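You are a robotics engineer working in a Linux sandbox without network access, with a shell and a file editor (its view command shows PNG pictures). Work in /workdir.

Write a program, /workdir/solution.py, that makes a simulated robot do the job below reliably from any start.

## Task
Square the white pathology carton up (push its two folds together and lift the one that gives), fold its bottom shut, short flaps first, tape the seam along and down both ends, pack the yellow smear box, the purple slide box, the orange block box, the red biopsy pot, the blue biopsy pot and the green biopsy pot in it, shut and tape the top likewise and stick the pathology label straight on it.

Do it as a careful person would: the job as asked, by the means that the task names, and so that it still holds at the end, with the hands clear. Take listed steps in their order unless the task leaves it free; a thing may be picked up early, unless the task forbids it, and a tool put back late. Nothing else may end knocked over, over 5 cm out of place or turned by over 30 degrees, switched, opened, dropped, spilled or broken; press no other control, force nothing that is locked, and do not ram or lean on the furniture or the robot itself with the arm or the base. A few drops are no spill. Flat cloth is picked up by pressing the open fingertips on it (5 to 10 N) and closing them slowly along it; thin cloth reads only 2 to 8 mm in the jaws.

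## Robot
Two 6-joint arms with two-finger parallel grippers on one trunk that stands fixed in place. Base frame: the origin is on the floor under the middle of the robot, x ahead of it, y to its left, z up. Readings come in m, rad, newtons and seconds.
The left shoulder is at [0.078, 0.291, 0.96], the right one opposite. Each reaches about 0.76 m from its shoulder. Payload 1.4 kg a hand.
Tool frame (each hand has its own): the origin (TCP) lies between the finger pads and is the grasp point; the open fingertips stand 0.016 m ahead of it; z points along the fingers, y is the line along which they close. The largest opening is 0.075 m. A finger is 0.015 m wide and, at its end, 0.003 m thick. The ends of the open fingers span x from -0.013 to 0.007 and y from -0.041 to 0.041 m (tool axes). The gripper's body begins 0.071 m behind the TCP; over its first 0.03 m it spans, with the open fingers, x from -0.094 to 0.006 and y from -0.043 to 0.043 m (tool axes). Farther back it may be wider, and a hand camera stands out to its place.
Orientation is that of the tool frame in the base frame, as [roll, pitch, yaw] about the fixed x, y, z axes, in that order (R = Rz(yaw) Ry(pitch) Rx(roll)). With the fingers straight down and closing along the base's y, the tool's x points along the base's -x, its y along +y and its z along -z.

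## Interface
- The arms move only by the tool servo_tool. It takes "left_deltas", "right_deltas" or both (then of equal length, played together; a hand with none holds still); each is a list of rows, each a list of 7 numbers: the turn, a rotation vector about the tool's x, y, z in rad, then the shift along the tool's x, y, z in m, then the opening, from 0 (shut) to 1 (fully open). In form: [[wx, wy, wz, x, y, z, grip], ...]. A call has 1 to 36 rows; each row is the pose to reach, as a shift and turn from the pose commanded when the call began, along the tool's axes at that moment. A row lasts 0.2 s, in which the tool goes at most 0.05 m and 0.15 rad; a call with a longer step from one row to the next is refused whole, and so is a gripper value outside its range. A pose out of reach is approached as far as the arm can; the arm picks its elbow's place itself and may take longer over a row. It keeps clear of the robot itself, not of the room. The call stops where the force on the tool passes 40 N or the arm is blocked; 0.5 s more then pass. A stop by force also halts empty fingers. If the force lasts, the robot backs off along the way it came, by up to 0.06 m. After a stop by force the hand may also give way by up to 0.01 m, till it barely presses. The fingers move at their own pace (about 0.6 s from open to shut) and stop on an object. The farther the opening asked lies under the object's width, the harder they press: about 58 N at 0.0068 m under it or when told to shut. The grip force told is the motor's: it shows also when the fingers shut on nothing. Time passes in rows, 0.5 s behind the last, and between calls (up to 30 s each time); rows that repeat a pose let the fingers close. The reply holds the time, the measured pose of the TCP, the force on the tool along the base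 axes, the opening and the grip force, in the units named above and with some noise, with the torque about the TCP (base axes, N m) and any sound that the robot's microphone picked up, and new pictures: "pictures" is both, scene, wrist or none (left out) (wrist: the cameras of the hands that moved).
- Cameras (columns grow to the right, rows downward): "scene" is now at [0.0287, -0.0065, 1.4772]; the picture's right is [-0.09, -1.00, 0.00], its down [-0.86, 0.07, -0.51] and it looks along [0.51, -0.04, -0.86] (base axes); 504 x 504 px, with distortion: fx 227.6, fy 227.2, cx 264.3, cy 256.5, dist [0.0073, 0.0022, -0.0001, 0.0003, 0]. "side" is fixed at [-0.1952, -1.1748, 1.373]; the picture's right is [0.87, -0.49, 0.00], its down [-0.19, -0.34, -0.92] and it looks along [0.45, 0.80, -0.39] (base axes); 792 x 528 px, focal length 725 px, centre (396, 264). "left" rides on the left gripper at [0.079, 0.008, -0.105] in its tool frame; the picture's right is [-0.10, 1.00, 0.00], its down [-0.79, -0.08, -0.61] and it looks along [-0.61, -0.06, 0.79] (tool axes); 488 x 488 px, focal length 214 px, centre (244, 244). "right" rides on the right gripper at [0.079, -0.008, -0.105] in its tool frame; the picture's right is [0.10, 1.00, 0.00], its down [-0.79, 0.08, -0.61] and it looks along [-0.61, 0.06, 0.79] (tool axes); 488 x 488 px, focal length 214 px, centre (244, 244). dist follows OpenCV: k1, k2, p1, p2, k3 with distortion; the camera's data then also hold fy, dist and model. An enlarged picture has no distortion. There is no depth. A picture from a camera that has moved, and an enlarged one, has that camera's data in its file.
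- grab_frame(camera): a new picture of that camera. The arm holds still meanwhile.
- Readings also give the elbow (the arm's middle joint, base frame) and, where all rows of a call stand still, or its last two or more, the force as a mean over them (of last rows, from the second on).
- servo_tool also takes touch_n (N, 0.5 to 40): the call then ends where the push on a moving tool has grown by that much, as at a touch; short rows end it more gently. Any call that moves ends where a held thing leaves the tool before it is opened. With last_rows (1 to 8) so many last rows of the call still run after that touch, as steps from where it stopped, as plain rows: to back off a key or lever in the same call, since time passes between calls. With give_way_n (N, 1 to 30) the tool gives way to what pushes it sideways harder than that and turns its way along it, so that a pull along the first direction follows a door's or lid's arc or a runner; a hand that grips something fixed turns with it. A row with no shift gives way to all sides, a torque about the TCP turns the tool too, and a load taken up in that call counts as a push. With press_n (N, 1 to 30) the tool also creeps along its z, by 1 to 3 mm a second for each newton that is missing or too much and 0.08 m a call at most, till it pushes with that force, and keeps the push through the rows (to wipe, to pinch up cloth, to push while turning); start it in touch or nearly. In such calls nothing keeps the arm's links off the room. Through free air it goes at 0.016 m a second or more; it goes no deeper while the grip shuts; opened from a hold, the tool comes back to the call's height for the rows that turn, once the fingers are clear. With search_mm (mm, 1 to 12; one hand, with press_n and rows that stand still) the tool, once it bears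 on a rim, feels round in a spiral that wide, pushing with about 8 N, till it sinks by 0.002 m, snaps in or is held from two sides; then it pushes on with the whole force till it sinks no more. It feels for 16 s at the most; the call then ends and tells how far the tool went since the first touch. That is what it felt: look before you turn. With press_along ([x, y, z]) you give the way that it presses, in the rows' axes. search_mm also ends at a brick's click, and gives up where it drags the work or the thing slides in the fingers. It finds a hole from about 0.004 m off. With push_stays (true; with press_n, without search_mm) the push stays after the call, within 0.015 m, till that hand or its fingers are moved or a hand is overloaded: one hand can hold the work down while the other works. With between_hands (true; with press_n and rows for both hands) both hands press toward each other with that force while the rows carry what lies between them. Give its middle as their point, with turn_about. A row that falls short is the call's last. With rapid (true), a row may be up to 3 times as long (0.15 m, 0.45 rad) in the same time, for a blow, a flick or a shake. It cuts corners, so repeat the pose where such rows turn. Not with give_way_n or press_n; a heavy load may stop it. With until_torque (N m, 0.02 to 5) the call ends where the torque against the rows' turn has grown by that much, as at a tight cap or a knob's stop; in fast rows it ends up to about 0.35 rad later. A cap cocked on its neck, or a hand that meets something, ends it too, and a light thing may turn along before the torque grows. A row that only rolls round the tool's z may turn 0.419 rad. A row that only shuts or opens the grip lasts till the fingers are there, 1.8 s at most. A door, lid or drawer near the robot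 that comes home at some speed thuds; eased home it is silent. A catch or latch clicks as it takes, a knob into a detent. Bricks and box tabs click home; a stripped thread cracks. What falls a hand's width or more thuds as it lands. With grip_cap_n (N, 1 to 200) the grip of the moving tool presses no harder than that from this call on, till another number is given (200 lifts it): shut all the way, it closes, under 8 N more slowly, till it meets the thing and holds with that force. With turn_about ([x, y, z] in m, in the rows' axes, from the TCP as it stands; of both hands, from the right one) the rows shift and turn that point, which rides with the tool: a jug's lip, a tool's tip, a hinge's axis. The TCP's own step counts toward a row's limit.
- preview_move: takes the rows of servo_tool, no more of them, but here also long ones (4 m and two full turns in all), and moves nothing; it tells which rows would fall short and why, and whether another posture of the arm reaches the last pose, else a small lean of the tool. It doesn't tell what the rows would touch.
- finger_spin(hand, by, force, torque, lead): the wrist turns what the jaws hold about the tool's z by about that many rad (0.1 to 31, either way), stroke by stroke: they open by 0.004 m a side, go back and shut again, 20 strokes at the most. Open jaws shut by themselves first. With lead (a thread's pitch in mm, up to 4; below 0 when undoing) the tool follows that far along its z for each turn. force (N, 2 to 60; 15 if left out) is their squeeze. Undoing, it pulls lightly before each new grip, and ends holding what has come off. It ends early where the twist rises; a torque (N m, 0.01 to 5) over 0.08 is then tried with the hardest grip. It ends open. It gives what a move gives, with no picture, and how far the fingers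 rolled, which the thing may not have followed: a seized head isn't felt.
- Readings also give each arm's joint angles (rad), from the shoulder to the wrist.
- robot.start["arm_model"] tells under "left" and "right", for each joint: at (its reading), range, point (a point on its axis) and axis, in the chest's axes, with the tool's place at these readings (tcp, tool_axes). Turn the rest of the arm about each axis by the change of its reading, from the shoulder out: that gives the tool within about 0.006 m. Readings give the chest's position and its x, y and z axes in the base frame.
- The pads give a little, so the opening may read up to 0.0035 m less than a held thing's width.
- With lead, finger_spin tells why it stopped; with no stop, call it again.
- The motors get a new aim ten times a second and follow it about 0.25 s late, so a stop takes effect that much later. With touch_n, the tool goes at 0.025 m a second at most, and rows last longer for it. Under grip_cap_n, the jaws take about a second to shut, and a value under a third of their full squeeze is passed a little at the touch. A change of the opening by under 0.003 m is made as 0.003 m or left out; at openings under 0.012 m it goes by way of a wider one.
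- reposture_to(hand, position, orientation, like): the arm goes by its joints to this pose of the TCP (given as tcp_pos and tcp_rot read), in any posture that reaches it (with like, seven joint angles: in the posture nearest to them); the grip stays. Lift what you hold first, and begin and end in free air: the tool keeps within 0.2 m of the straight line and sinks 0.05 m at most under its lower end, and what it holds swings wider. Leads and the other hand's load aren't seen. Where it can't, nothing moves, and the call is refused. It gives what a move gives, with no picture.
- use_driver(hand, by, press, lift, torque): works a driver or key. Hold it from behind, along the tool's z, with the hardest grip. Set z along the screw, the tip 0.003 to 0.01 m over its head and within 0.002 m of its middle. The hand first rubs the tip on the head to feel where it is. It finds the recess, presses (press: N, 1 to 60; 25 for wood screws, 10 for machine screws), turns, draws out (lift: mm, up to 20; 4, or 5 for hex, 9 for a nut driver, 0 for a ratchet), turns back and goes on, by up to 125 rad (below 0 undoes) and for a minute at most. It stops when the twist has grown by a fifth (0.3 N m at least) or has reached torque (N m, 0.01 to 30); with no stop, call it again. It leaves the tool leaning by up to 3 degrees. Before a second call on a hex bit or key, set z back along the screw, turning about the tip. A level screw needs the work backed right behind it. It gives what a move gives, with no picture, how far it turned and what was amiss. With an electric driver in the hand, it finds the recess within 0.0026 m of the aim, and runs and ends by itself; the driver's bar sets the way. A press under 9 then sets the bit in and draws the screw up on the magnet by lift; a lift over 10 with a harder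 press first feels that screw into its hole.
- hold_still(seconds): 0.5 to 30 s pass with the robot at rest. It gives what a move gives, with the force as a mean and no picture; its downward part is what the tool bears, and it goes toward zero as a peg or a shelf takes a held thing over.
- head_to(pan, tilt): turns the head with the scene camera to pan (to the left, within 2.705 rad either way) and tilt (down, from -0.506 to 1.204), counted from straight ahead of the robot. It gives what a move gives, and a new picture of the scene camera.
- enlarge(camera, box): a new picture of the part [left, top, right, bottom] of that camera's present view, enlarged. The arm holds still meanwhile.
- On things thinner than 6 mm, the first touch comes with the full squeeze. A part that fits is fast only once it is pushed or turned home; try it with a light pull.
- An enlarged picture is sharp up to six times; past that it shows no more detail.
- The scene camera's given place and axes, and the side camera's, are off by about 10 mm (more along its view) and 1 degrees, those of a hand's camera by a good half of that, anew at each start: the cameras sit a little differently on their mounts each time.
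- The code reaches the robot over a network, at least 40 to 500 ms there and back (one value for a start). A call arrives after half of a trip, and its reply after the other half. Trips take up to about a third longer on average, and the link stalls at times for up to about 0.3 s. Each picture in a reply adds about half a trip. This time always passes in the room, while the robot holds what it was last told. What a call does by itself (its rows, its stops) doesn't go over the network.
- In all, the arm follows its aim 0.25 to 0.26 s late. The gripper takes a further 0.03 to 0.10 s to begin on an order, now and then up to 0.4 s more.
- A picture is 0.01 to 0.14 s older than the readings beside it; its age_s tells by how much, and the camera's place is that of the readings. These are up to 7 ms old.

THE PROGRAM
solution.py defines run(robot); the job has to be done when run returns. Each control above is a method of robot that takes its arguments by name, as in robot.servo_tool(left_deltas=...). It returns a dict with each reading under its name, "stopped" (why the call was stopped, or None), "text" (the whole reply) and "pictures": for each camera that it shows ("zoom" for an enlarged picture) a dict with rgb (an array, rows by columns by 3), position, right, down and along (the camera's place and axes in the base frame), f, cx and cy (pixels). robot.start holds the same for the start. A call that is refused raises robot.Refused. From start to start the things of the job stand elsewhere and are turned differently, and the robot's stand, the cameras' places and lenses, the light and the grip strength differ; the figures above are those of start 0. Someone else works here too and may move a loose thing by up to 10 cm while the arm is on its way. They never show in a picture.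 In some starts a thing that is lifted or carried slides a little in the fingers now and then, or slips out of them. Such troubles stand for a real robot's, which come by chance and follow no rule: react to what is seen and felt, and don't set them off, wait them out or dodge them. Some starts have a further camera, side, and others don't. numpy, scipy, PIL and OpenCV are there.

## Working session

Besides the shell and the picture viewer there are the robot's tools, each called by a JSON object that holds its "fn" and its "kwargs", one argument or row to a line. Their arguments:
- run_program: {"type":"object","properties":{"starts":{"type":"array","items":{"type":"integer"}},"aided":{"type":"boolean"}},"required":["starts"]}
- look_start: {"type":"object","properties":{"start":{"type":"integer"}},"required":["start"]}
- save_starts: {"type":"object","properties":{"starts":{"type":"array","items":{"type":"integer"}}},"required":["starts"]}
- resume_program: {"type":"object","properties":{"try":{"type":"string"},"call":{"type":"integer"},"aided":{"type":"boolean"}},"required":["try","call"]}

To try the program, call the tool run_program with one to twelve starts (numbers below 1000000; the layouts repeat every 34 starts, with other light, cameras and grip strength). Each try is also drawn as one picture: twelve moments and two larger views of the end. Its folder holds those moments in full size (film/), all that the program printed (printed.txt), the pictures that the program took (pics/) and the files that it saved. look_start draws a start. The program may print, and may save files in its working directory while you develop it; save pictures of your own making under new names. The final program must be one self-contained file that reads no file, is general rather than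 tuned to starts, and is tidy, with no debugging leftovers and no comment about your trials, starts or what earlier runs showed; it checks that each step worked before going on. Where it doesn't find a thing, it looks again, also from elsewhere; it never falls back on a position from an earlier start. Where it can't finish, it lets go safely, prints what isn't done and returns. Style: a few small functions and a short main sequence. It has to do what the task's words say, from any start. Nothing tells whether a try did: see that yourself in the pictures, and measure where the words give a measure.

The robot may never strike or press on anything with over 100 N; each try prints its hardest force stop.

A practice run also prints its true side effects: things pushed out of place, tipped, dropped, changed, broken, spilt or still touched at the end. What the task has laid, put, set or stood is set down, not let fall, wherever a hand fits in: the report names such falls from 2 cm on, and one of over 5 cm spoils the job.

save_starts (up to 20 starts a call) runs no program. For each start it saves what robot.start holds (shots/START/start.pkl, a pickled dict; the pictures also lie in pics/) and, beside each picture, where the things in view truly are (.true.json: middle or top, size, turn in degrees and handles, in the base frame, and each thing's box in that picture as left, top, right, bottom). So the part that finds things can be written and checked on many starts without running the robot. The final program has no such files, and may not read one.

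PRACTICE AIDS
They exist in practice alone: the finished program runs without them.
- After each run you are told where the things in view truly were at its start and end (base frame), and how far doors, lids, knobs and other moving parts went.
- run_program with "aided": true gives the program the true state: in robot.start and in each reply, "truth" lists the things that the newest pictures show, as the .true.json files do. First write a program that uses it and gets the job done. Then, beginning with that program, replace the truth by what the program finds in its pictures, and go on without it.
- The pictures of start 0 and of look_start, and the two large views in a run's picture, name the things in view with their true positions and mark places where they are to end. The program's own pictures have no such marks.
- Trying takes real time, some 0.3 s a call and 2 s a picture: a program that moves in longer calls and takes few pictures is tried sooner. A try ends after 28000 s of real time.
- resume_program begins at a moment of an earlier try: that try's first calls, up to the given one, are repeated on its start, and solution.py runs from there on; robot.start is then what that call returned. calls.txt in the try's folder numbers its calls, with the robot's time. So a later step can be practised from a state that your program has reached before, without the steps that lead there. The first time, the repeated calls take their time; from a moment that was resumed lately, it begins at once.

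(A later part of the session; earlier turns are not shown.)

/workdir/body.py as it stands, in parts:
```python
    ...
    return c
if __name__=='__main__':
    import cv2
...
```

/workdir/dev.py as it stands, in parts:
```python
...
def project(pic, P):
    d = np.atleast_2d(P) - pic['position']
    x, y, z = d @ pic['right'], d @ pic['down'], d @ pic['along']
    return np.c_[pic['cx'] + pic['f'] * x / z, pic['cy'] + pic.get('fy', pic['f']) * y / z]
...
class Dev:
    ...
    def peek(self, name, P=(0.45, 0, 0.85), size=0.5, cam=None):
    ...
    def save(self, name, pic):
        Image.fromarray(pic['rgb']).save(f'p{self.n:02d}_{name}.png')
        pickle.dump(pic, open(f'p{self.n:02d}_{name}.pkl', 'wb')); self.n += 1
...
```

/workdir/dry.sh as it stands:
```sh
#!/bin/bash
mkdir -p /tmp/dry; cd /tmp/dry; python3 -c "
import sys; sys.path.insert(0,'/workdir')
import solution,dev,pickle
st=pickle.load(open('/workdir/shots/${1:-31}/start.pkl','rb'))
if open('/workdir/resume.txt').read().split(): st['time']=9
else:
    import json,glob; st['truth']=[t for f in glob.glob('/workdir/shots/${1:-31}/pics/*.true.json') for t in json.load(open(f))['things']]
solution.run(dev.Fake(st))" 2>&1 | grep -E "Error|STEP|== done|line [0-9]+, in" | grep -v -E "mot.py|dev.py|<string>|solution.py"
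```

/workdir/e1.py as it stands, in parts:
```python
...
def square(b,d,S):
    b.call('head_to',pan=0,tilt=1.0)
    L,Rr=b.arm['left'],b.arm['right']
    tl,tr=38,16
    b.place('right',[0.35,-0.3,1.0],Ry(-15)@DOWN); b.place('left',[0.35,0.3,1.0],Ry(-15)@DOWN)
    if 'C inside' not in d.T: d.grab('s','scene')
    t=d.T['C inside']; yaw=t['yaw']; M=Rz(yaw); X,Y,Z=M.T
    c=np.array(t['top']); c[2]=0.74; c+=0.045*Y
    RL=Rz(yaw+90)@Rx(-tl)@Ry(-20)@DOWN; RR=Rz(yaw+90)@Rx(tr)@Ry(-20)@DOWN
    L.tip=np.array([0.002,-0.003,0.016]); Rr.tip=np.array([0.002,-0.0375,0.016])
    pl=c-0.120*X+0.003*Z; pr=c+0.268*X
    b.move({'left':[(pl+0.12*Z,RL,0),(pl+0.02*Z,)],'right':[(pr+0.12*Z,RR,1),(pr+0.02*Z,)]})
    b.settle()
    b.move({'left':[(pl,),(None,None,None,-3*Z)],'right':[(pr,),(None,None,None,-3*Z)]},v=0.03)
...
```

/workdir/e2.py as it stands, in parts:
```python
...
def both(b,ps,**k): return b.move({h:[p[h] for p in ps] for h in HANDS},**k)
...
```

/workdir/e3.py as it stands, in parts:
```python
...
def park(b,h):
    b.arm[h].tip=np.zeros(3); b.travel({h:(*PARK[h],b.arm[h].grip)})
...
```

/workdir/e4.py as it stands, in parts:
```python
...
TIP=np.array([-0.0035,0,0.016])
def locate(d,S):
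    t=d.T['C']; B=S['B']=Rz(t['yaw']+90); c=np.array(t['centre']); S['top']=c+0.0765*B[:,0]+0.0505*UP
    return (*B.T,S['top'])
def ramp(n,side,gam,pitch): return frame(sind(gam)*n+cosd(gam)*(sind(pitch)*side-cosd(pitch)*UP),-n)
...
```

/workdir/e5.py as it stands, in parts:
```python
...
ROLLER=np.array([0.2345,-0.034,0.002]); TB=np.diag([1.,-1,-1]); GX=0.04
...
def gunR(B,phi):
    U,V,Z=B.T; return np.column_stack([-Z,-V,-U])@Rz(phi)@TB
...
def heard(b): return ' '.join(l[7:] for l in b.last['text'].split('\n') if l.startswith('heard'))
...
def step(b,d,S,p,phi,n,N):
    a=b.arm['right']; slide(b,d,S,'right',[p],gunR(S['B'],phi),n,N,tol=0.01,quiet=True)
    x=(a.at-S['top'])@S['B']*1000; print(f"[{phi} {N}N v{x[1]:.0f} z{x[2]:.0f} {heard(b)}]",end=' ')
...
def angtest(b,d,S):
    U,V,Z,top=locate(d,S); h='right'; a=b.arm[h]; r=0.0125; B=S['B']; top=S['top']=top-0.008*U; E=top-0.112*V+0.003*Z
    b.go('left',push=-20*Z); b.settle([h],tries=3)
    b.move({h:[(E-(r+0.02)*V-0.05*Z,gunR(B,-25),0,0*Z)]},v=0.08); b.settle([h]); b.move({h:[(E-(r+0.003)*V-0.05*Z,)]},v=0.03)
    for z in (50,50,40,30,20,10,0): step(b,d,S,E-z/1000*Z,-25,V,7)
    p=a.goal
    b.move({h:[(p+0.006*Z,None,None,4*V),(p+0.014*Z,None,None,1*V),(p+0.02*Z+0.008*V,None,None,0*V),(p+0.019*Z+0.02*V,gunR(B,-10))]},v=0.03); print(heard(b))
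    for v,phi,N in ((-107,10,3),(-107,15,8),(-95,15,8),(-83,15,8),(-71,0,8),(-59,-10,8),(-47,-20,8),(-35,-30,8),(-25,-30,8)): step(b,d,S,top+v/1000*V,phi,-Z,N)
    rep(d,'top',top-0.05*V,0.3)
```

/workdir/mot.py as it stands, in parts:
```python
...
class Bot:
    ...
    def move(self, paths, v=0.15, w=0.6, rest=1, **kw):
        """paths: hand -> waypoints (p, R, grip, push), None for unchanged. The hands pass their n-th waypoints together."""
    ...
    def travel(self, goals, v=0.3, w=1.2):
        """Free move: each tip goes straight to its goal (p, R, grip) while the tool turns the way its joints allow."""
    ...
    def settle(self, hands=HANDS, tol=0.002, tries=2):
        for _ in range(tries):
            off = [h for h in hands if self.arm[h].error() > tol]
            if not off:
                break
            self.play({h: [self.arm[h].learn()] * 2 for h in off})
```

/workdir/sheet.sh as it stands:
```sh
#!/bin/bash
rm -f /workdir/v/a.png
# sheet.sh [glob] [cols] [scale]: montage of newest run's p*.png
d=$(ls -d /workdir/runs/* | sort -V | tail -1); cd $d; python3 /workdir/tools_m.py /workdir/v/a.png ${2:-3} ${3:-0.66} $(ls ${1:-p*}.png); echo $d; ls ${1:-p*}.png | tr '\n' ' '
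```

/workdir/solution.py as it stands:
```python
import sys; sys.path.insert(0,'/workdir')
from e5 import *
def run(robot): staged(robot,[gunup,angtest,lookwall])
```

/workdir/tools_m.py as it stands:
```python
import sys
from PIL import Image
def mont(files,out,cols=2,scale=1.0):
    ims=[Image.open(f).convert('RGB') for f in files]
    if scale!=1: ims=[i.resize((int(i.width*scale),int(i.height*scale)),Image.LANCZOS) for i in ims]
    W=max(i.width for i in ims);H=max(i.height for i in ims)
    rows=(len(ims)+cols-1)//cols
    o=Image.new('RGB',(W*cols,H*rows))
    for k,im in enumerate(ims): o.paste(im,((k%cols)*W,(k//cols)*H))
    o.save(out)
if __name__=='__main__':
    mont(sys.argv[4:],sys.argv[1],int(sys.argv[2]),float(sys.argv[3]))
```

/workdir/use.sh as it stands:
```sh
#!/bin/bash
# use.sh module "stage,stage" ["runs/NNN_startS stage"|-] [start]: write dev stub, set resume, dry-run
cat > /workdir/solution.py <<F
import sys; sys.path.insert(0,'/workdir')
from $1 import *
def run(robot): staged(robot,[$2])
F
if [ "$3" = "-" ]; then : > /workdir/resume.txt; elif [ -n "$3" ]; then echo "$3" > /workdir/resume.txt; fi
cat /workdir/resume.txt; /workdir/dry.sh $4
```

{"fn": "resume_program", "kwargs": {
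  "try": "runs/055_start31",
  "call": 179,
  "aided": true
}}

```text
start 31: the program crashed; ended at 346 s after 19 calls; force stops 0; side effects: lab carton back bottom is still touched; lab carton front bottom is still touched; lab gun is still touched; picture: runs/061_start31/film.png
truly, at the start (base frame, m): white pathology carton middle [0.418, -0.034, 0.742], turned -77.0 degrees; yellow smear box middle [0.347, 0.215, 0.755], turned 24.0 degrees; white pathology carton inside top [0.375, -0.044, 0.818], turned -77.0 degrees; purple slide box middle [0.283, 0.373, 0.759], turned 25.0 degrees; orange block box middle [0.315, 0.294, 0.761], turned 18.0 degrees; red biopsy pot middle [0.371, 0.408, 0.765], turned 22.0 degrees; blue biopsy pot middle [0.403, 0.33, 0.765], turned 22.0 degrees; green biopsy pot middle [0.435, 0.251, 0.765], turned 22.0 degrees; pathology label middle [0.34, -0.571, 0.815], turned -72.0 degrees; specimen tray middle [0.352, 0.309, 0.746], turned 22.0 degrees; white pathology carton left bottom flap middle [0.328, -0.019, 0.748], turned to 0.0 degrees (shut 90.0, open 0.0); white pathology carton front bottom flap middle [0.332, -0.054, 0.742], turned to 0.0 degrees (shut 90.0, open 0.0); white pathology carton left wall middle [0.41, 0.0, 0.748], turned to 2.0 degrees (shut 90.0, open 0.0); white pathology carton back bottom flap middle [0.366, -0.2, 0.751], turned to 0.0 degrees (shut 90.0, open 0.0); white pathology carton back wall middle [0.453, -0.18, 0.751], turned to 178.0 degrees (shut 90.0, open 0.0); white pathology carton left top flap middle [0.493, 0.02, 0.748], turned to 0.0 degrees (shut 90.0, open 0.0)
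truly, at the end (base frame, m): white pathology carton middle [0.374, -0.034, 0.866], turned -66.0 degrees; yellow smear box middle [0.347, 0.215, 0.755], turned 24.0 degrees; white pathology carton inside top [0.444, -0.003, 0.911], turned -66.0 degrees; purple slide box middle [0.283, 0.373, 0.759], turned 25.0 degrees; orange block box middle [0.315, 0.294, 0.761], turned 18.0 degrees; red biopsy pot middle [0.371, 0.408, 0.765], turned 22.0 degrees; blue biopsy pot middle [0.403, 0.33, 0.765], turned 22.0 degrees; green biopsy pot middle [0.435, 0.251, 0.765], turned 22.0 degrees; pathology label middle [0.34, -0.571, 0.815], turned -72.0 degrees; white pathology carton left bottom flap middle [0.414, 0.061, 0.908], turned to 97.5 degrees (shut 90.0, open 0.0); white pathology carton left wall middle [0.4, 0.097, 0.866], turned to 87.6 degrees (shut 90.0, open 0.0); white pathology carton front bottom flap middle [0.409, -0.019, 0.917], turned to 90.5 degrees (shut 90.0, open 0.0); red tape gun middle [0.483, -0.131, 1.033], turned -78.0 degrees; white pathology carton back bottom flap middle [0.482, 0.007, 0.917], turned to 90.5 degrees (shut 90.0, open 0.0); white pathology carton back wall middle [0.517, 0.023, 0.866], turned to 92.4 degrees (shut 90.0, open 0.0); white pathology carton right bottom flap middle [0.477, -0.073, 0.91], turned to 95.3 degrees (shut 90.0, open 0.0)
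truly, parts that move: white pathology carton left bottom flap turns from 90 (shut) to 0 (open) degrees: 0 at the start, 0 to 97.5 on the way, 97.5 at the end; white pathology carton front bottom flap turns from 90 (shut) to 0 (open) degrees: 0 at the start, 0 to 90.5 on the way, 90.5 at the end; white pathology carton left wall turns from 90 (shut) to 0 (open) degrees: 2 at the start, 2 to 87.6 on the way, 87.6 at the end; white pathology carton back bottom flap turns from 90 (shut) to 0 (open) degrees: 0 at the start, 0 to 90.5 on the way, 90.5 at the end; white pathology carton back wall turns from 90 (shut) to 0 (open) degrees: 178 at the start, 92.4 to 178 on the way, 92.4 at the end; white pathology carton left top flap turns from 90 (shut) to 0 (open) degrees: 0 at the start, 0 to 0 on the way, 0 at the end; white pathology carton right bottom flap turns from 90 (shut) to 0 (open) degrees: 95.2 at the start, 95.2 to 95.3 on the way, 95.3 at the end
[-25 7N v-129 z-52 ] [-25 7N v-129 z-49 ] [-25 7N v-128 z-40 rip] [-25 7N v-128 z-29 rip] [-25 7N v-128 z-17 ] [-25 7N v-128 z-9 rip] [-25 7N v-127 z8 ] rip
[10 3N v-99 z22 ] [15 8N v-112 z20 ] Traceback (most recent call last):
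  File "<frozen runpy>", line 203, in _run_module_as_main
  File "<frozen runpy>", line 88, in _run_code
  File "solution.py", line 3, in run
    def run(robot): staged(robot,[gunup,angtest,lookwall])
                    ~~~~~~^^^^^^^^^^^^^^^^^^^^^^^^^^^^^^^^
  File "/workdir/dev.py", line 70, in staged
    f(b, d, S)
    ~^^^^^^^^^
  File "/workdir/e5.py", line 151, in angtest
    for v,phi,N in ((-107,10,3),(-107,15,8),(-95,15,8),(-83,15,8),(-71,0,8),(-59,-10,8),(-47,-20,8),(-35,-30,8),(-25,-30,8)): step(b,d,S,top+v/1000*V,phi,-Z,N)
                                                                                                                              ~~~~^^^^^^^^^^^^^^^^^^^^^^^^^^^^^
  File "/workdir/e5.py", line 138, in step
    a=b.arm['right']; slide(b,d,S,'right',[p],gunR(S['B'],phi),n,N,tol=0.01,quiet=True)
                      ~~~~~^^^^^^^^^^^^^^^^^^^^^^^^^^^^^^^^^^^^^^^^^^^^^^^^^^^^^^^^^^^^
  File "/workdir/e5.py", line 94, in slide
    if abs((a.goal-p)@n+0.0125)>0.022: raise RuntimeError('lost the face')
                                       ^^^^^^^^^^^^^^^^^^^^^^^^^^^^^^^^^^^
RuntimeError: lost the face
```

```bash
cd /workdir; ./sheet.sh "p*" 3 0.8
```

```text
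/workdir/runs/061_start31ls: cannot access 'p*.png': No such file or directory
Traceback (most recent call last):
  File "/workdir/tools_m.py", line 12, in <module>
    mont(sys.argv[4:],sys.argv[1],int(sys.argv[2]),float(sys.argv[3]))
    ~~~~^^^^^^^^^^^^^^^^^^^^^^^^^^^^^^^^^^^^^^^^^^^^^^^^^^^^^^^^^^^^^^
  File "/workdir/tools_m.py", line 6, in mont
    W=max(i.width for i in ims);H=max(i.height for i in ims)
ValueError: max() iterable argument is empty
ls: cannot access 'p*.png': No such file or directory
```

View /workdir/v/a.png

```text
The path /workdir/v/a.png does not exist. Please provide a valid path.
```

```bash
cd /workdir; sed -i 's/((-107,10,3),(-107,15,8),(-95,15,8),(-83,15,8),(-71,0,8)/((-98,5,3),(-96,10,8),(-83,15,8),(-71,0,8)/' e5.py; sed -i 's/(p+0.019\*Z+0.02\*V,gunR(B,-10))\]},v=0.03); print(heard(b))$/(p+0.017*Z+0.022*V,gunR(B,-10))]},v=0.03); print(heard(b))/' e5.py; ./use.sh e5 "gunup,angtest,lookwall" "runs/055_start31 gunup"
```

```text
runs/055_start31 gunup
== done angtest call 199 t 319.3
== done lookwall call 204 t 319.3
```

{"fn": "resume_program", "kwargs": {
  "try": "runs/055_start31",
  "call": 179,
  "aided": true
}}

```text
start 31: the program ran to its end; ended at 364 s after 31 calls; force stops 0; side effects: lab carton back bottom is still touched; lab carton front bottom is still touched; lab gun is still touched; picture: runs/062_start31/film.png
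truly, at the start (base frame, m): white pathology carton middle [0.418, -0.034, 0.742], turned -77.0 degrees; yellow smear box middle [0.347, 0.215, 0.755], turned 24.0 degrees; white pathology carton inside top [0.375, -0.044, 0.818], turned -77.0 degrees; purple slide box middle [0.283, 0.373, 0.759], turned 25.0 degrees; orange block box middle [0.315, 0.294, 0.761], turned 18.0 degrees; red biopsy pot middle [0.371, 0.408, 0.765], turned 22.0 degrees; blue biopsy pot middle [0.403, 0.33, 0.765], turned 22.0 degrees; green biopsy pot middle [0.435, 0.251, 0.765], turned 22.0 degrees; pathology label middle [0.34, -0.571, 0.815], turned -72.0 degrees; specimen tray middle [0.352, 0.309, 0.746], turned 22.0 degrees; white pathology carton left bottom flap middle [0.328, -0.019, 0.748], turned to 0.0 degrees (shut 90.0, open 0.0); white pathology carton front bottom flap middle [0.332, -0.054, 0.742], turned to 0.0 degrees (shut 90.0, open 0.0); white pathology carton left wall middle [0.41, 0.0, 0.748], turned to 2.0 degrees (shut 90.0, open 0.0); white pathology carton back bottom flap middle [0.366, -0.2, 0.751], turned to 0.0 degrees (shut 90.0, open 0.0); white pathology carton back wall middle [0.453, -0.18, 0.751], turned to 178.0 degrees (shut 90.0, open 0.0); white pathology carton left top flap middle [0.493, 0.02, 0.748], turned to 0.0 degrees (shut 90.0, open 0.0)
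truly, at the end (base frame, m): white pathology carton middle [0.374, -0.034, 0.866], turned -66.0 degrees; yellow smear box middle [0.347, 0.215, 0.755], turned 24.0 degrees; white pathology carton inside top [0.445, -0.003, 0.911], turned -66.0 degrees; purple slide box middle [0.283, 0.373, 0.759], turned 25.0 degrees; orange block box middle [0.315, 0.294, 0.761], turned 18.0 degrees; red biopsy pot middle [0.371, 0.408, 0.765], turned 22.0 degrees; blue biopsy pot middle [0.403, 0.33, 0.765], turned 22.0 degrees; green biopsy pot middle [0.435, 0.251, 0.765], turned 22.0 degrees; pathology label middle [0.34, -0.571, 0.815], turned -72.0 degrees; white pathology carton left bottom flap middle [0.415, 0.061, 0.908], turned to 97.5 degrees (shut 90.0, open 0.0); white pathology carton left wall middle [0.401, 0.097, 0.866], turned to 87.7 degrees (shut 90.0, open 0.0); white pathology carton front bottom flap middle [0.409, -0.019, 0.917], turned to 90.5 degrees (shut 90.0, open 0.0); red tape gun middle [0.507, -0.271, 0.908], turned -63.0 degrees; white pathology carton back bottom flap middle [0.482, 0.007, 0.916], turned to 90.5 degrees (shut 90.0, open 0.0); white pathology carton back wall middle [0.517, 0.023, 0.866], turned to 92.3 degrees (shut 90.0, open 0.0); white pathology carton right wall middle [0.491, -0.108, 0.866], turned to 87.7 degrees (shut 90.0, open 0.0)
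truly, parts that move: white pathology carton left bottom flap turns from 90 (shut) to 0 (open) degrees: 0 at the start, 0 to 97.5 on the way, 97.5 at the end; white pathology carton front bottom flap turns from 90 (shut) to 0 (open) degrees: 0 at the start, 0 to 90.5 on the way, 90.5 at the end; white pathology carton left wall turns from 90 (shut) to 0 (open) degrees: 2 at the start, 2 to 87.7 on the way, 87.7 at the end; white pathology carton back bottom flap turns from 90 (shut) to 0 (open) degrees: 0 at the start, 0 to 90.5 on the way, 90.5 at the end; white pathology carton back wall turns from 90 (shut) to 0 (open) degrees: 178 at the start, 92.3 to 178 on the way, 92.3 at the end; white pathology carton left top flap turns from 90 (shut) to 0 (open) degrees: 0 at the start, 0 to 0 on the way, 0 at the end; white pathology carton right bottom flap turns from 90 (shut) to 0 (open) degrees: 95.2 at the start, 95.2 to 95.2 on the way, 95.2 at the end; white pathology carton right wall turns from 90 (shut) to 0 (open) degrees: 87.7 at the start, 87.7 to 87.7 on the way, 87.7 at the end
[-25 7N v-129 z-51 ] [-25 7N v-128 z-49 ] [-25 7N v-128 z-40 rip] [-25 7N v-128 z-29 rip] [-25 7N v-128 z-17 ] [-25 7N v-128 z-8 rip] [-25 7N v-128 z5 ] rip
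[5 3N v-92 z23 ] [10 8N v-100 z20 ] [15 8N v-89 z20 ] [0 8N v-78 z20 ] [-10 8N v-56 z19 rip] [-20 8N v-44 z19 ] [-30 8N v-35 z17 rip] [-30 8N v-18 z17 rip]     top bbf=90 bw=92 fbf=90 lbf=98 lw=88 rbf=95 [0.374, -0.034, 0.866] -66.0 90
== done angtest call 205 t 352.5

snap
== done lookwall call 210 t 363.7
```

```bash
cd /workdir; ./sheet.sh "p*" 3 0.8
```

```text
/workdir/runs/062_start31
p00_top.png p01_wall.png 
```

View /workdir/v/a.png

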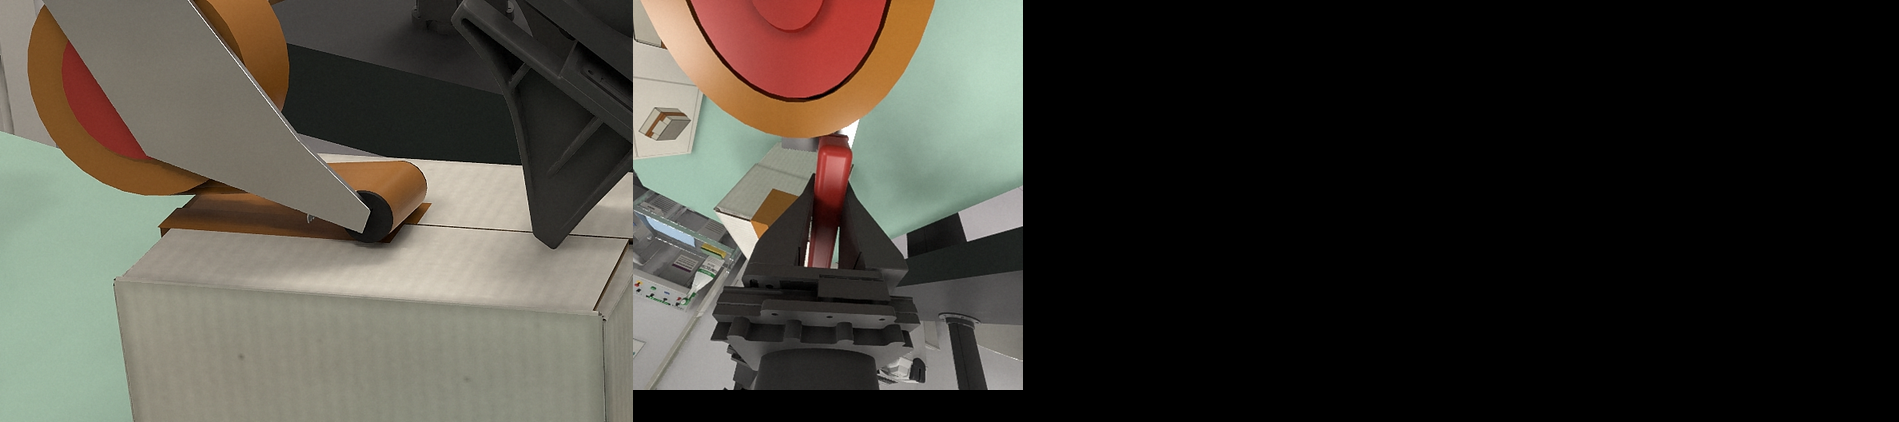

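```bash
cd /workdir
cat > lay.py <<'E'
import json,glob,pickle,numpy as np,cv2
from dev import *
def truth(n):
    T={}
    for f in glob.glob(f'/workdir/shots/{n}/pics/*.true.json'):
        for t in json.load(open(f))['things']: T[t['name'].replace('white pathology carton','C')]=t
    return T
def top_view(pic,z=0.74,x0=0.1,x1=0.95,y0=-0.8,y1=0.7,s=300):
    X,Y=np.meshgrid(np.linspace(x1,x0,int((x1-x0)*s)),np.linspace(y1,y0,int((y1-y0)*s)),indexing='ij')
    uv=project(pic,np.c_[X.ravel(),Y.ravel(),np.full(X.size,z)]).astype(np.float32)
    return cv2.remap(pic['rgb'],uv[:,0].reshape(X.shape),uv[:,1].reshape(X.shape),cv2.INTER_LINEAR)
if __name__=='__main__':
    rows=[]
    for n in range(34):
        T=truth(n); c=T.get('C inside',{}); g=T.get('red tape gun',{}); tr=T.get('specimen tray',{}); l=T.get('pathology label',{})
        f=lambda t,k='centre':('%4d %4d %4d'%(t[k][0]*1000,t[k][1]*1000,t['yaw']) if t else '      -       ')
        print(n,'|',f(c,'top'),'|',f(tr),'|',f(g),'|',f(l))
E
python3 lay.py
```

```text
0 |  472    3  -83 |  473  305 -172 |       -        |  476 -505 -110
1 |  440   43   -6 |       -        |       -        |  490 -444  -85
2 |  426   13  -79 |  435  340   26 |       -        |  455 -513  -99
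3 |  404   64  -98 |       -        |       -        |  495 -456 -106
4 |  326   14  -93 |  418  289   80 |       -        |  379 -579  -61
5 |  407  131  -74 |  441  508  147 |       -        |  454 -371  -86
6 |  409   61  -72 |  395  371  -12 |       -        |  416 -459  -75
7 |  457  122 -102 |       -        |       -        |  527 -405  -90
8 |  414    1 -104 |       -        |       -        |  427 -543 -106
9 |  433   26  -83 |       -        |       -        |  490 -513 -106
10 |  371    3  -95 |       -        |       -        |  410 -512  -73
11 |  415  -30  -90 |       -        |       -        |  464 -540  -90
12 |  401  147  -88 |  397  445  -87 |       -        |  400 -431  -73
13 |  445   24 -106 |       -        |       -        |  485 -514 -101
14 |  427   23  -78 |       -        |       -        |  495 -501  -81
15 |  415  120  -90 |  481  433  -61 |       -        |  464 -390  -90
16 |  432  -10 -103 |       -        |       -        |  486 -575  -73
17 |  467   39  -94 |  482  334 -124 |       -        |  430 -520 -121
18 |  461   44  -78 |       -        |  481 -274   -6 |  476 -475 -100
19 |  306  135 -107 |       -        |       -        |  309 -401 -117
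20 |  315  170  -90 |  335  501  -95 |       -        |  364 -340  -90
21 |  465    1 -108 |       -        |       -        |  462 -538  -91
22 |  391    2  -86 |       -        |       -        |  463 -528  -91
23 |  476  -31  -91 |  530  298  -14 |       -        |  492 -554  -81
24 |  442   30  -67 |       -        |       -        |  399 -506 -104
25 |  536  141 -123 |       -        |       -        |  552 -393 -114
26 |  358  168 -123 |  370  462 -104 |       -        |  395 -444  -64
27 |  427   57  -72 |       -        |       -        |  491 -474  -96
28 |  413   49  -84 |       -        |       -        |  466 -449 -107
29 |  464   11  -85 |       -        |       -        |  537 -508 -103
30 |  340  170 -118 |  390  472  159 |       -        |  382 -413  -72
31 |  375  -44  -77 |  352  309   22 |       -        |  340 -571  -72
32 |  369  140 -106 |       -        |       -        |  399 -418  -82
33 |  503   97 -123 |       -        |       -        |  469 -428 -120
```

```bash
cd /workdir; python3 - <<'E'
from lay import *
ims=[]
for n in (4,19,20,30,10,31,25,33,23):
    st=pickle.load(open(f'shots/{n}/start.pkl','rb')); im=top_view(st['pictures']['scene'],s=330).copy()
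    P=lambda x,y:(int((0.7-y)*330),int((0.95-x)*330))
    for x in (0.4,0.6,0.8): cv2.line(im,P(x,0.7),P(x,-0.8),(255,0,0),1)
    for y in (-0.4,0,0.4): cv2.line(im,P(0.1,y),P(0.95,y),(255,0,0),1)
    cv2.putText(im,str(n),(5,25),0,0.9,(255,255,0),2); ims.append(im)
Image.fromarray(np.vstack([np.hstack(ims[i:i+3]) for i in (0,3,6)])).save('v/a.png')
E
```

```text
(no output)
```

View /workdir/v/a.png

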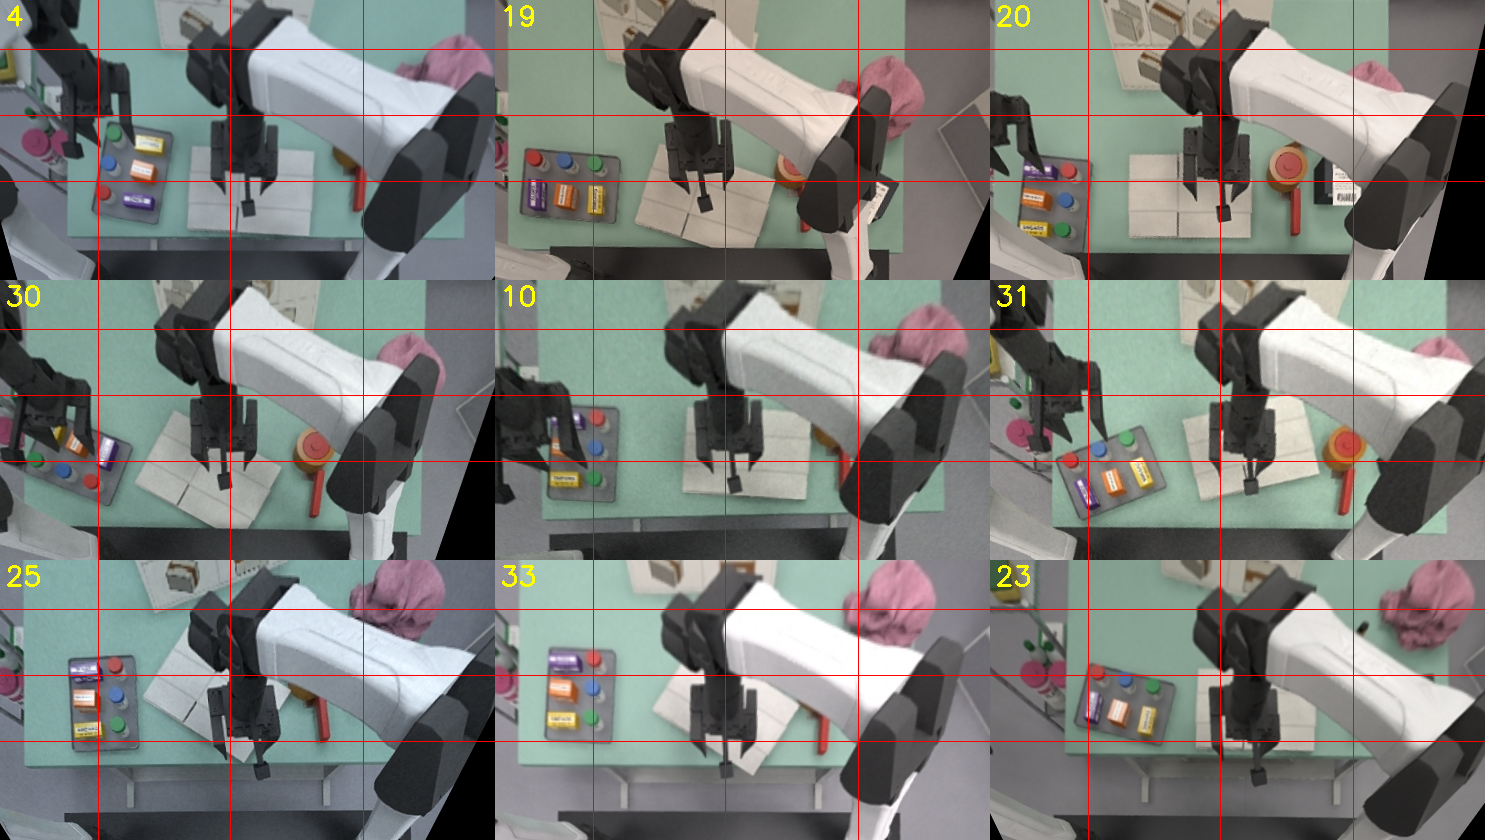

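```bash
cd /workdir
cat >> e5.py <<'E'
def rest_top(b,d,S):
    U,V,Z=S['B'].T; top=S['top']; h='right'; a=b.arm[h]; B=S['B']
    L=b.arm['left']; b.move({'left':[(None,None,None,0*Z),(L.goal+0.05*Z+0.03*V,)]}); b.travel({'left':([0.2,0.6,1.0],Rz(60)@Ry(-15)@DOWN,1)}); rep(d,'leftoff',top,0.4)
    for v in range(0,100,20): step(b,d,S,top+v/1000*V,-20+v*0.2,-Z,8)
    rep(d,'end',top,0.4)
    for phi in (-30,-40,-50,-58):
        step(b,d,S,top+0.08*V,phi,-Z,5)
        if 'snap' in heard(b): break
    rep(d,'cut',top+0.05*V,0.3)
    b.move({h:[(None,None,None,0*Z),(a.goal+0.03*Z,)]}); print('lift',heard(b)); b.go(h,top-0.25*V+0.08*Z,gunR(B,0)); print('away',heard(b))
def gundown(b,d,S):
    a=b.arm['right']; P,M=S['gun1']; a.tip=np.zeros(3)
    b.travel({'right':(P+0.1*UP,M@TB,0)},v=0.15,w=0.6); b.go('right',P+0.02*UP); b.settle(['right']); b.go('right',P+0.003*UP,v=0.05); a.load=(0,np.zeros(3)); b.go('right',P); b.go('right',g=0.8,rest=3); b.go('right',P+0.1*UP)
def squeeze(b,d,S):
    park(b,'right'); d.peek('s',S['top'],0.5)
    U,V,Z,top=locate(d,S); c=top-0.045*Z
    for h in HANDS: b.arm[h].tip=TIP
    def at(dv,dz,F,gam=50,pitch=15): return {h:(c+s*(0.114+dv)*V+dz*Z,ramp(-s*V,U,gam,pitch),1,-s*F*V) for h,s in ENDS}
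    b.travel({h:p[:3] for h,p in at(0.05,0.1,0,45,30).items()}); both(b,[at(0.02,0,0)]); b.settle()
    both(b,[at(0,0,0),at(0,0,6)],v=0.03); both(b,[at(0,0.025,6)],v=0.03); rep(d,'lift',top,0.5,HANDS)
    both(b,[at(0,0,6),at(0,0,0),at(0.03,0,0)],v=0.05)
E
./use.sh e5 "angtest,rest_top,gundown,squeeze" "runs/062_start31 angtest"
```

```text
runs/062_start31 angtest
  File "/workdir/e5.py", line 171, in squeeze
  File "/workdir/kin.py", line 71, in solve
    raise ValueError(f'cannot reach {np.round(p, 3)}')
ValueError: cannot reach [ 0.512 -0.167  0.979]
== done rest_top call 222 t 352.5
== done gundown call 229 t 352.5
```

```bash
cd /workdir; sed -i 's/at(0.05,0.1,0,45,30)/at(0.04,0.07,0,45,45)/; s/def at(dv,dz,F,gam=50,pitch=15)/def at(dv,dz,F,gam=45,pitch=28)/' e5.py; ./use.sh e5 "angtest,rest_top,gundown,squeeze" "runs/062_start31 angtest"
```

```text
runs/062_start31 angtest
== done rest_top call 222 t 352.5
== done gundown call 229 t 352.5
== done squeeze call 239 t 352.5
```

{"fn": "resume_program", "kwargs": {
  "try": "runs/062_start31",
  "call": 205,
  "aided": true
}}

```text
start 31: the program crashed; ended at 373 s after 13 calls; force stops 0; side effects: lab gun is still touched; picture: runs/063_start31/film.png
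truly, at the start (base frame, m): white pathology carton middle [0.418, -0.034, 0.742], turned -77.0 degrees; yellow smear box middle [0.347, 0.215, 0.755], turned 24.0 degrees; white pathology carton inside top [0.375, -0.044, 0.818], turned -77.0 degrees; purple slide box middle [0.283, 0.373, 0.759], turned 25.0 degrees; orange block box middle [0.315, 0.294, 0.761], turned 18.0 degrees; red biopsy pot middle [0.371, 0.408, 0.765], turned 22.0 degrees; blue biopsy pot middle [0.403, 0.33, 0.765], turned 22.0 degrees; green biopsy pot middle [0.435, 0.251, 0.765], turned 22.0 degrees; pathology label middle [0.34, -0.571, 0.815], turned -72.0 degrees; specimen tray middle [0.352, 0.309, 0.746], turned 22.0 degrees; white pathology carton left bottom flap middle [0.328, -0.019, 0.748], turned to 0.0 degrees (shut 90.0, open 0.0); white pathology carton front bottom flap middle [0.332, -0.054, 0.742], turned to 0.0 degrees (shut 90.0, open 0.0); white pathology carton left wall middle [0.41, 0.0, 0.748], turned to 2.0 degrees (shut 90.0, open 0.0); white pathology carton back bottom flap middle [0.366, -0.2, 0.751], turned to 0.0 degrees (shut 90.0, open 0.0); white pathology carton back wall middle [0.453, -0.18, 0.751], turned to 178.0 degrees (shut 90.0, open 0.0); white pathology carton left top flap middle [0.493, 0.02, 0.748], turned to 0.0 degrees (shut 90.0, open 0.0)
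truly, at the end (base frame, m): white pathology carton middle [0.375, -0.034, 0.866], turned -66.0 degrees; yellow smear box middle [0.347, 0.215, 0.755], turned 24.0 degrees; white pathology carton inside top [0.446, -0.003, 0.911], turned -66.0 degrees; purple slide box middle [0.283, 0.373, 0.759], turned 25.0 degrees; orange block box middle [0.315, 0.294, 0.761], turned 18.0 degrees; red biopsy pot middle [0.371, 0.408, 0.765], turned 22.0 degrees; blue biopsy pot middle [0.403, 0.33, 0.765], turned 22.0 degrees; green biopsy pot middle [0.435, 0.251, 0.765], turned 22.0 degrees; pathology label middle [0.34, -0.571, 0.815], turned -72.0 degrees; red tape gun middle [0.469, -0.054, 1.005], turned 103.0 degrees; white pathology carton right bottom flap middle [0.478, -0.072, 0.91], turned to 95.2 degrees (shut 90.0, open 0.0); white pathology carton front bottom flap middle [0.411, -0.018, 0.917], turned to 90.5 degrees (shut 90.0, open 0.0); white pathology carton back bottom flap middle [0.484, 0.008, 0.916], turned to 90.5 degrees (shut 90.0, open 0.0); white pathology carton right wall middle [0.492, -0.108, 0.866], turned to 87.7 degrees (shut 90.0, open 0.0); white pathology carton left bottom flap middle [0.416, 0.062, 0.908], turned to 97.5 degrees (shut 90.0, open 0.0); white pathology carton back wall middle [0.518, 0.023, 0.866], turned to 92.3 degrees (shut 90.0, open 0.0)
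truly, parts that move: white pathology carton left bottom flap turns from 90 (shut) to 0 (open) degrees: 0 at the start, 0 to 97.5 on the way, 97.5 at the end; white pathology carton front bottom flap turns from 90 (shut) to 0 (open) degrees: 0 at the start, 0 to 90.5 on the way, 90.5 at the end; white pathology carton left wall turns from 90 (shut) to 0 (open) degrees: 2 at the start, 2 to 87.7 on the way, 87.7 at the end; white pathology carton back bottom flap turns from 90 (shut) to 0 (open) degrees: 0 at the start, 0 to 90.5 on the way, 90.5 at the end; white pathology carton back wall turns from 90 (shut) to 0 (open) degrees: 178 at the start, 92.3 to 178 on the way, 92.3 at the end; white pathology carton left top flap turns from 90 (shut) to 0 (open) degrees: 0 at the start, 0 to 0 on the way, 0 at the end; white pathology carton right bottom flap turns from 90 (shut) to 0 (open) degrees: 95.2 at the start, 95.2 to 95.2 on the way, 95.2 at the end; white pathology carton right wall turns from 90 (shut) to 0 (open) degrees: 87.7 at the start, 87.7 to 87.7 on the way, 87.7 at the end
    leftoff bbf=90 bw=92 fbf=90 lbf=98 rbf=95 rw=88 [0.37, -0.036, 0.866] -66.0 90
[-20.0 8N v6 z19 rip] [-16.0 8N v15 z20 ] [-12.0 8N v39 z20 ] [-8.0 8N v59 z21 ] [-4.0 8N v79 z22 ]     end bbf=90 bw=92 fbf=90 lbf=98 lw=88 rbf=95 [0.369, -0.036, 0.866] -66.0 90
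[-30 5N v75 z21 ] [-40 5N v82 z20 ] Traceback (most recent call last):
  File "<frozen runpy>", line 203, in _run_module_as_main
  File "<frozen runpy>", line 88, in _run_code
  File "solution.py", line 3, in run
    def run(robot): staged(robot,[angtest,rest_top,gundown,squeeze])
                    ~~~~~~^^^^^^^^^^^^^^^^^^^^^^^^^^^^^^^^^^^^^^^^^^
  File "/workdir/dev.py", line 70, in staged
    f(b, d, S)
    ~^^^^^^^^^
  File "/workdir/e5.py", line 159, in rest_top
    step(b,d,S,top+0.08*V,phi,-Z,5)
    ~~~~^^^^^^^^^^^^^^^^^^^^^^^^^^^
  File "/workdir/e5.py", line 138, in step
    a=b.arm['right']; slide(b,d,S,'right',[p],gunR(S['B'],phi),n,N,tol=0.01,quiet=True)
                      ~~~~~^^^^^^^^^^^^^^^^^^^^^^^^^^^^^^^^^^^^^^^^^^^^^^^^^^^^^^^^^^^^
  File "/workdir/e5.py", line 94, in slide
    if abs((a.goal-p)@n+0.0125)>0.022: raise RuntimeError('lost the face')
                                       ^^^^^^^^^^^^^^^^^^^^^^^^^^^^^^^^^^^
RuntimeError: lost the face
```

```bash
cd /workdir; ./sheet.sh "p*" 3 0.6
```

```text
/workdir/runs/063_start31
p00_leftoff.png p01_end.png 
```

View /workdir/v/a.png

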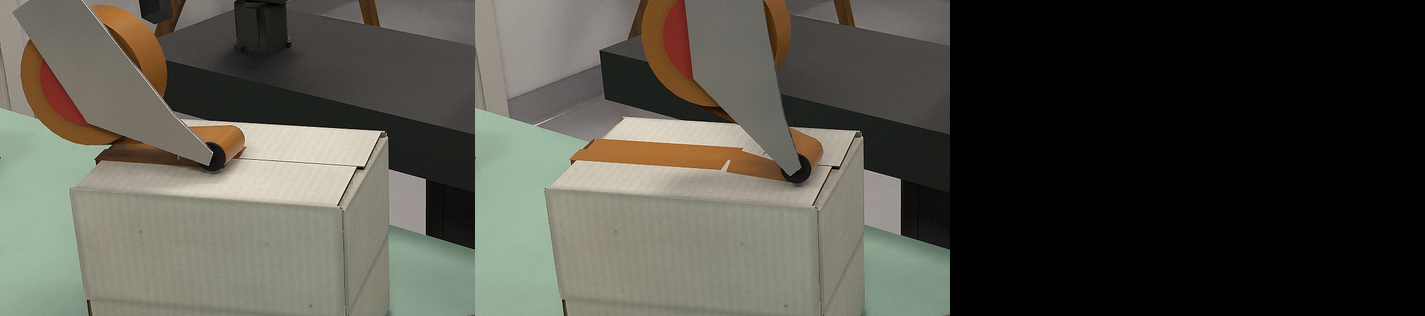

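```bash
cd /workdir
cat >> e5.py <<'E'
def truegun(b,d,S):
    a=b.arm['right']; d.peek('g',a.at+0.06*UP,0.4); os.remove(f'p{d.n-1:02d}_g.pkl')
    if 'red tape gun' not in d.fresh: return ''
    g=d.T['red tape gun']; H,C=np.array(g['handles'][0]),np.array(g['centre']); G=a.rot@TB
    H0=a.pos-G@[GX,0,0]; C0=H0+G@[0.0937,0.016,0]; dH,dC=H-H0,C-C0
    dR=dH+(dC-dH)*2.5; t=d.T['C']; B=Rz(t['yaw']+90); top=np.array(t['centre'])+0.0765*B[:,0]+0.0505*UP
    return f"dH{ii(dH@B*1000)} dC{ii(dC@B*1000)} roller{ii((a.at+dR-top)@B*1000)}"
def gunup2(b,d,S):
    a=b.arm['right']; g=d.T['red tape gun']
    M=Rz(g['yaw']); P=np.array(g['handles'][0])+M@[GX,0,0]; S['gun1']=P,M
    b.move({'right':[(P+0.03*UP,M@TB)]}); b.settle(['right'],tries=3); b.go('right',P,v=0.06); b.settle(['right']); b.go('right',g=0,rest=4); a.load=(4.1,np.array([0.077,-0.01,0]))
    a.tip=TB@(ROLLER-[GX,0,0]); print('table',truegun(b,d,S))
    b.go('right',a.goal+0.12*UP,v=0.08); print('lift',truegun(b,d,S))
    U,V,Z,top=locate(d,S)
    b.travel({'right':(top-0.24*V+0.0*Z,gunR(S['B'],-25),0)},v=0.15,w=0.6); b.go('right',top-0.15*V-0.05*Z,v=0.08); b.settle(['right']); print('ready',truegun(b,d,S))
def drift(b,d,S):
    U,V,Z,top=locate(d,S); h='right'; a=b.arm[h]; r=0.0125; B=S['B']; top=S['top']=top-0.008*U; E=top-0.112*V+0.003*Z
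    b.go('left',push=-20*Z); b.move({h:[(E-(r+0.003)*V-0.05*Z,)]},v=0.03)
    for z in (50,40,30,20,10,0):
        step(b,d,S,E-z/1000*Z,-25,V,7)
        if z in (50,0): print(truegun(b,d,S))
    p=a.goal
    b.move({h:[(p+0.006*Z,None,None,4*V),(p+0.014*Z,None,None,1*V),(p+0.02*Z+0.008*V,None,None,0*V),(p+0.017*Z+0.022*V,)]},v=0.03); print(heard(b),truegun(b,d,S))
    for v,N in ((-98,3),(-96,8),(-75,8),(-50,8),(-25,8)): step(b,d,S,top+v/1000*V,-25,-Z,N); print(truegun(b,d,S))
    L=b.arm['left']; b.move({'left':[(None,None,None,0*Z),(L.goal+0.05*Z+0.03*V,)]}); b.travel({'left':([0.2,0.6,1.0],Rz(60)@Ry(-15)@DOWN,1)}); print(truegun(b,d,S))
    for v,phi in ((0,-25),(25,-25),(25,0),(50,0),(50,25),(75,25),(75,50),(95,50)): step(b,d,S,top+v/1000*V,phi,-Z,8); print(truegun(b,d,S))
E
./use.sh e5 "gunturn,gunup2,drift" "runs/054_start31 gunturn"
```

```text
runs/054_start31 gunturn
== done gunup2 call 175 t 296.1
== done drift call 217 t 296.1
```

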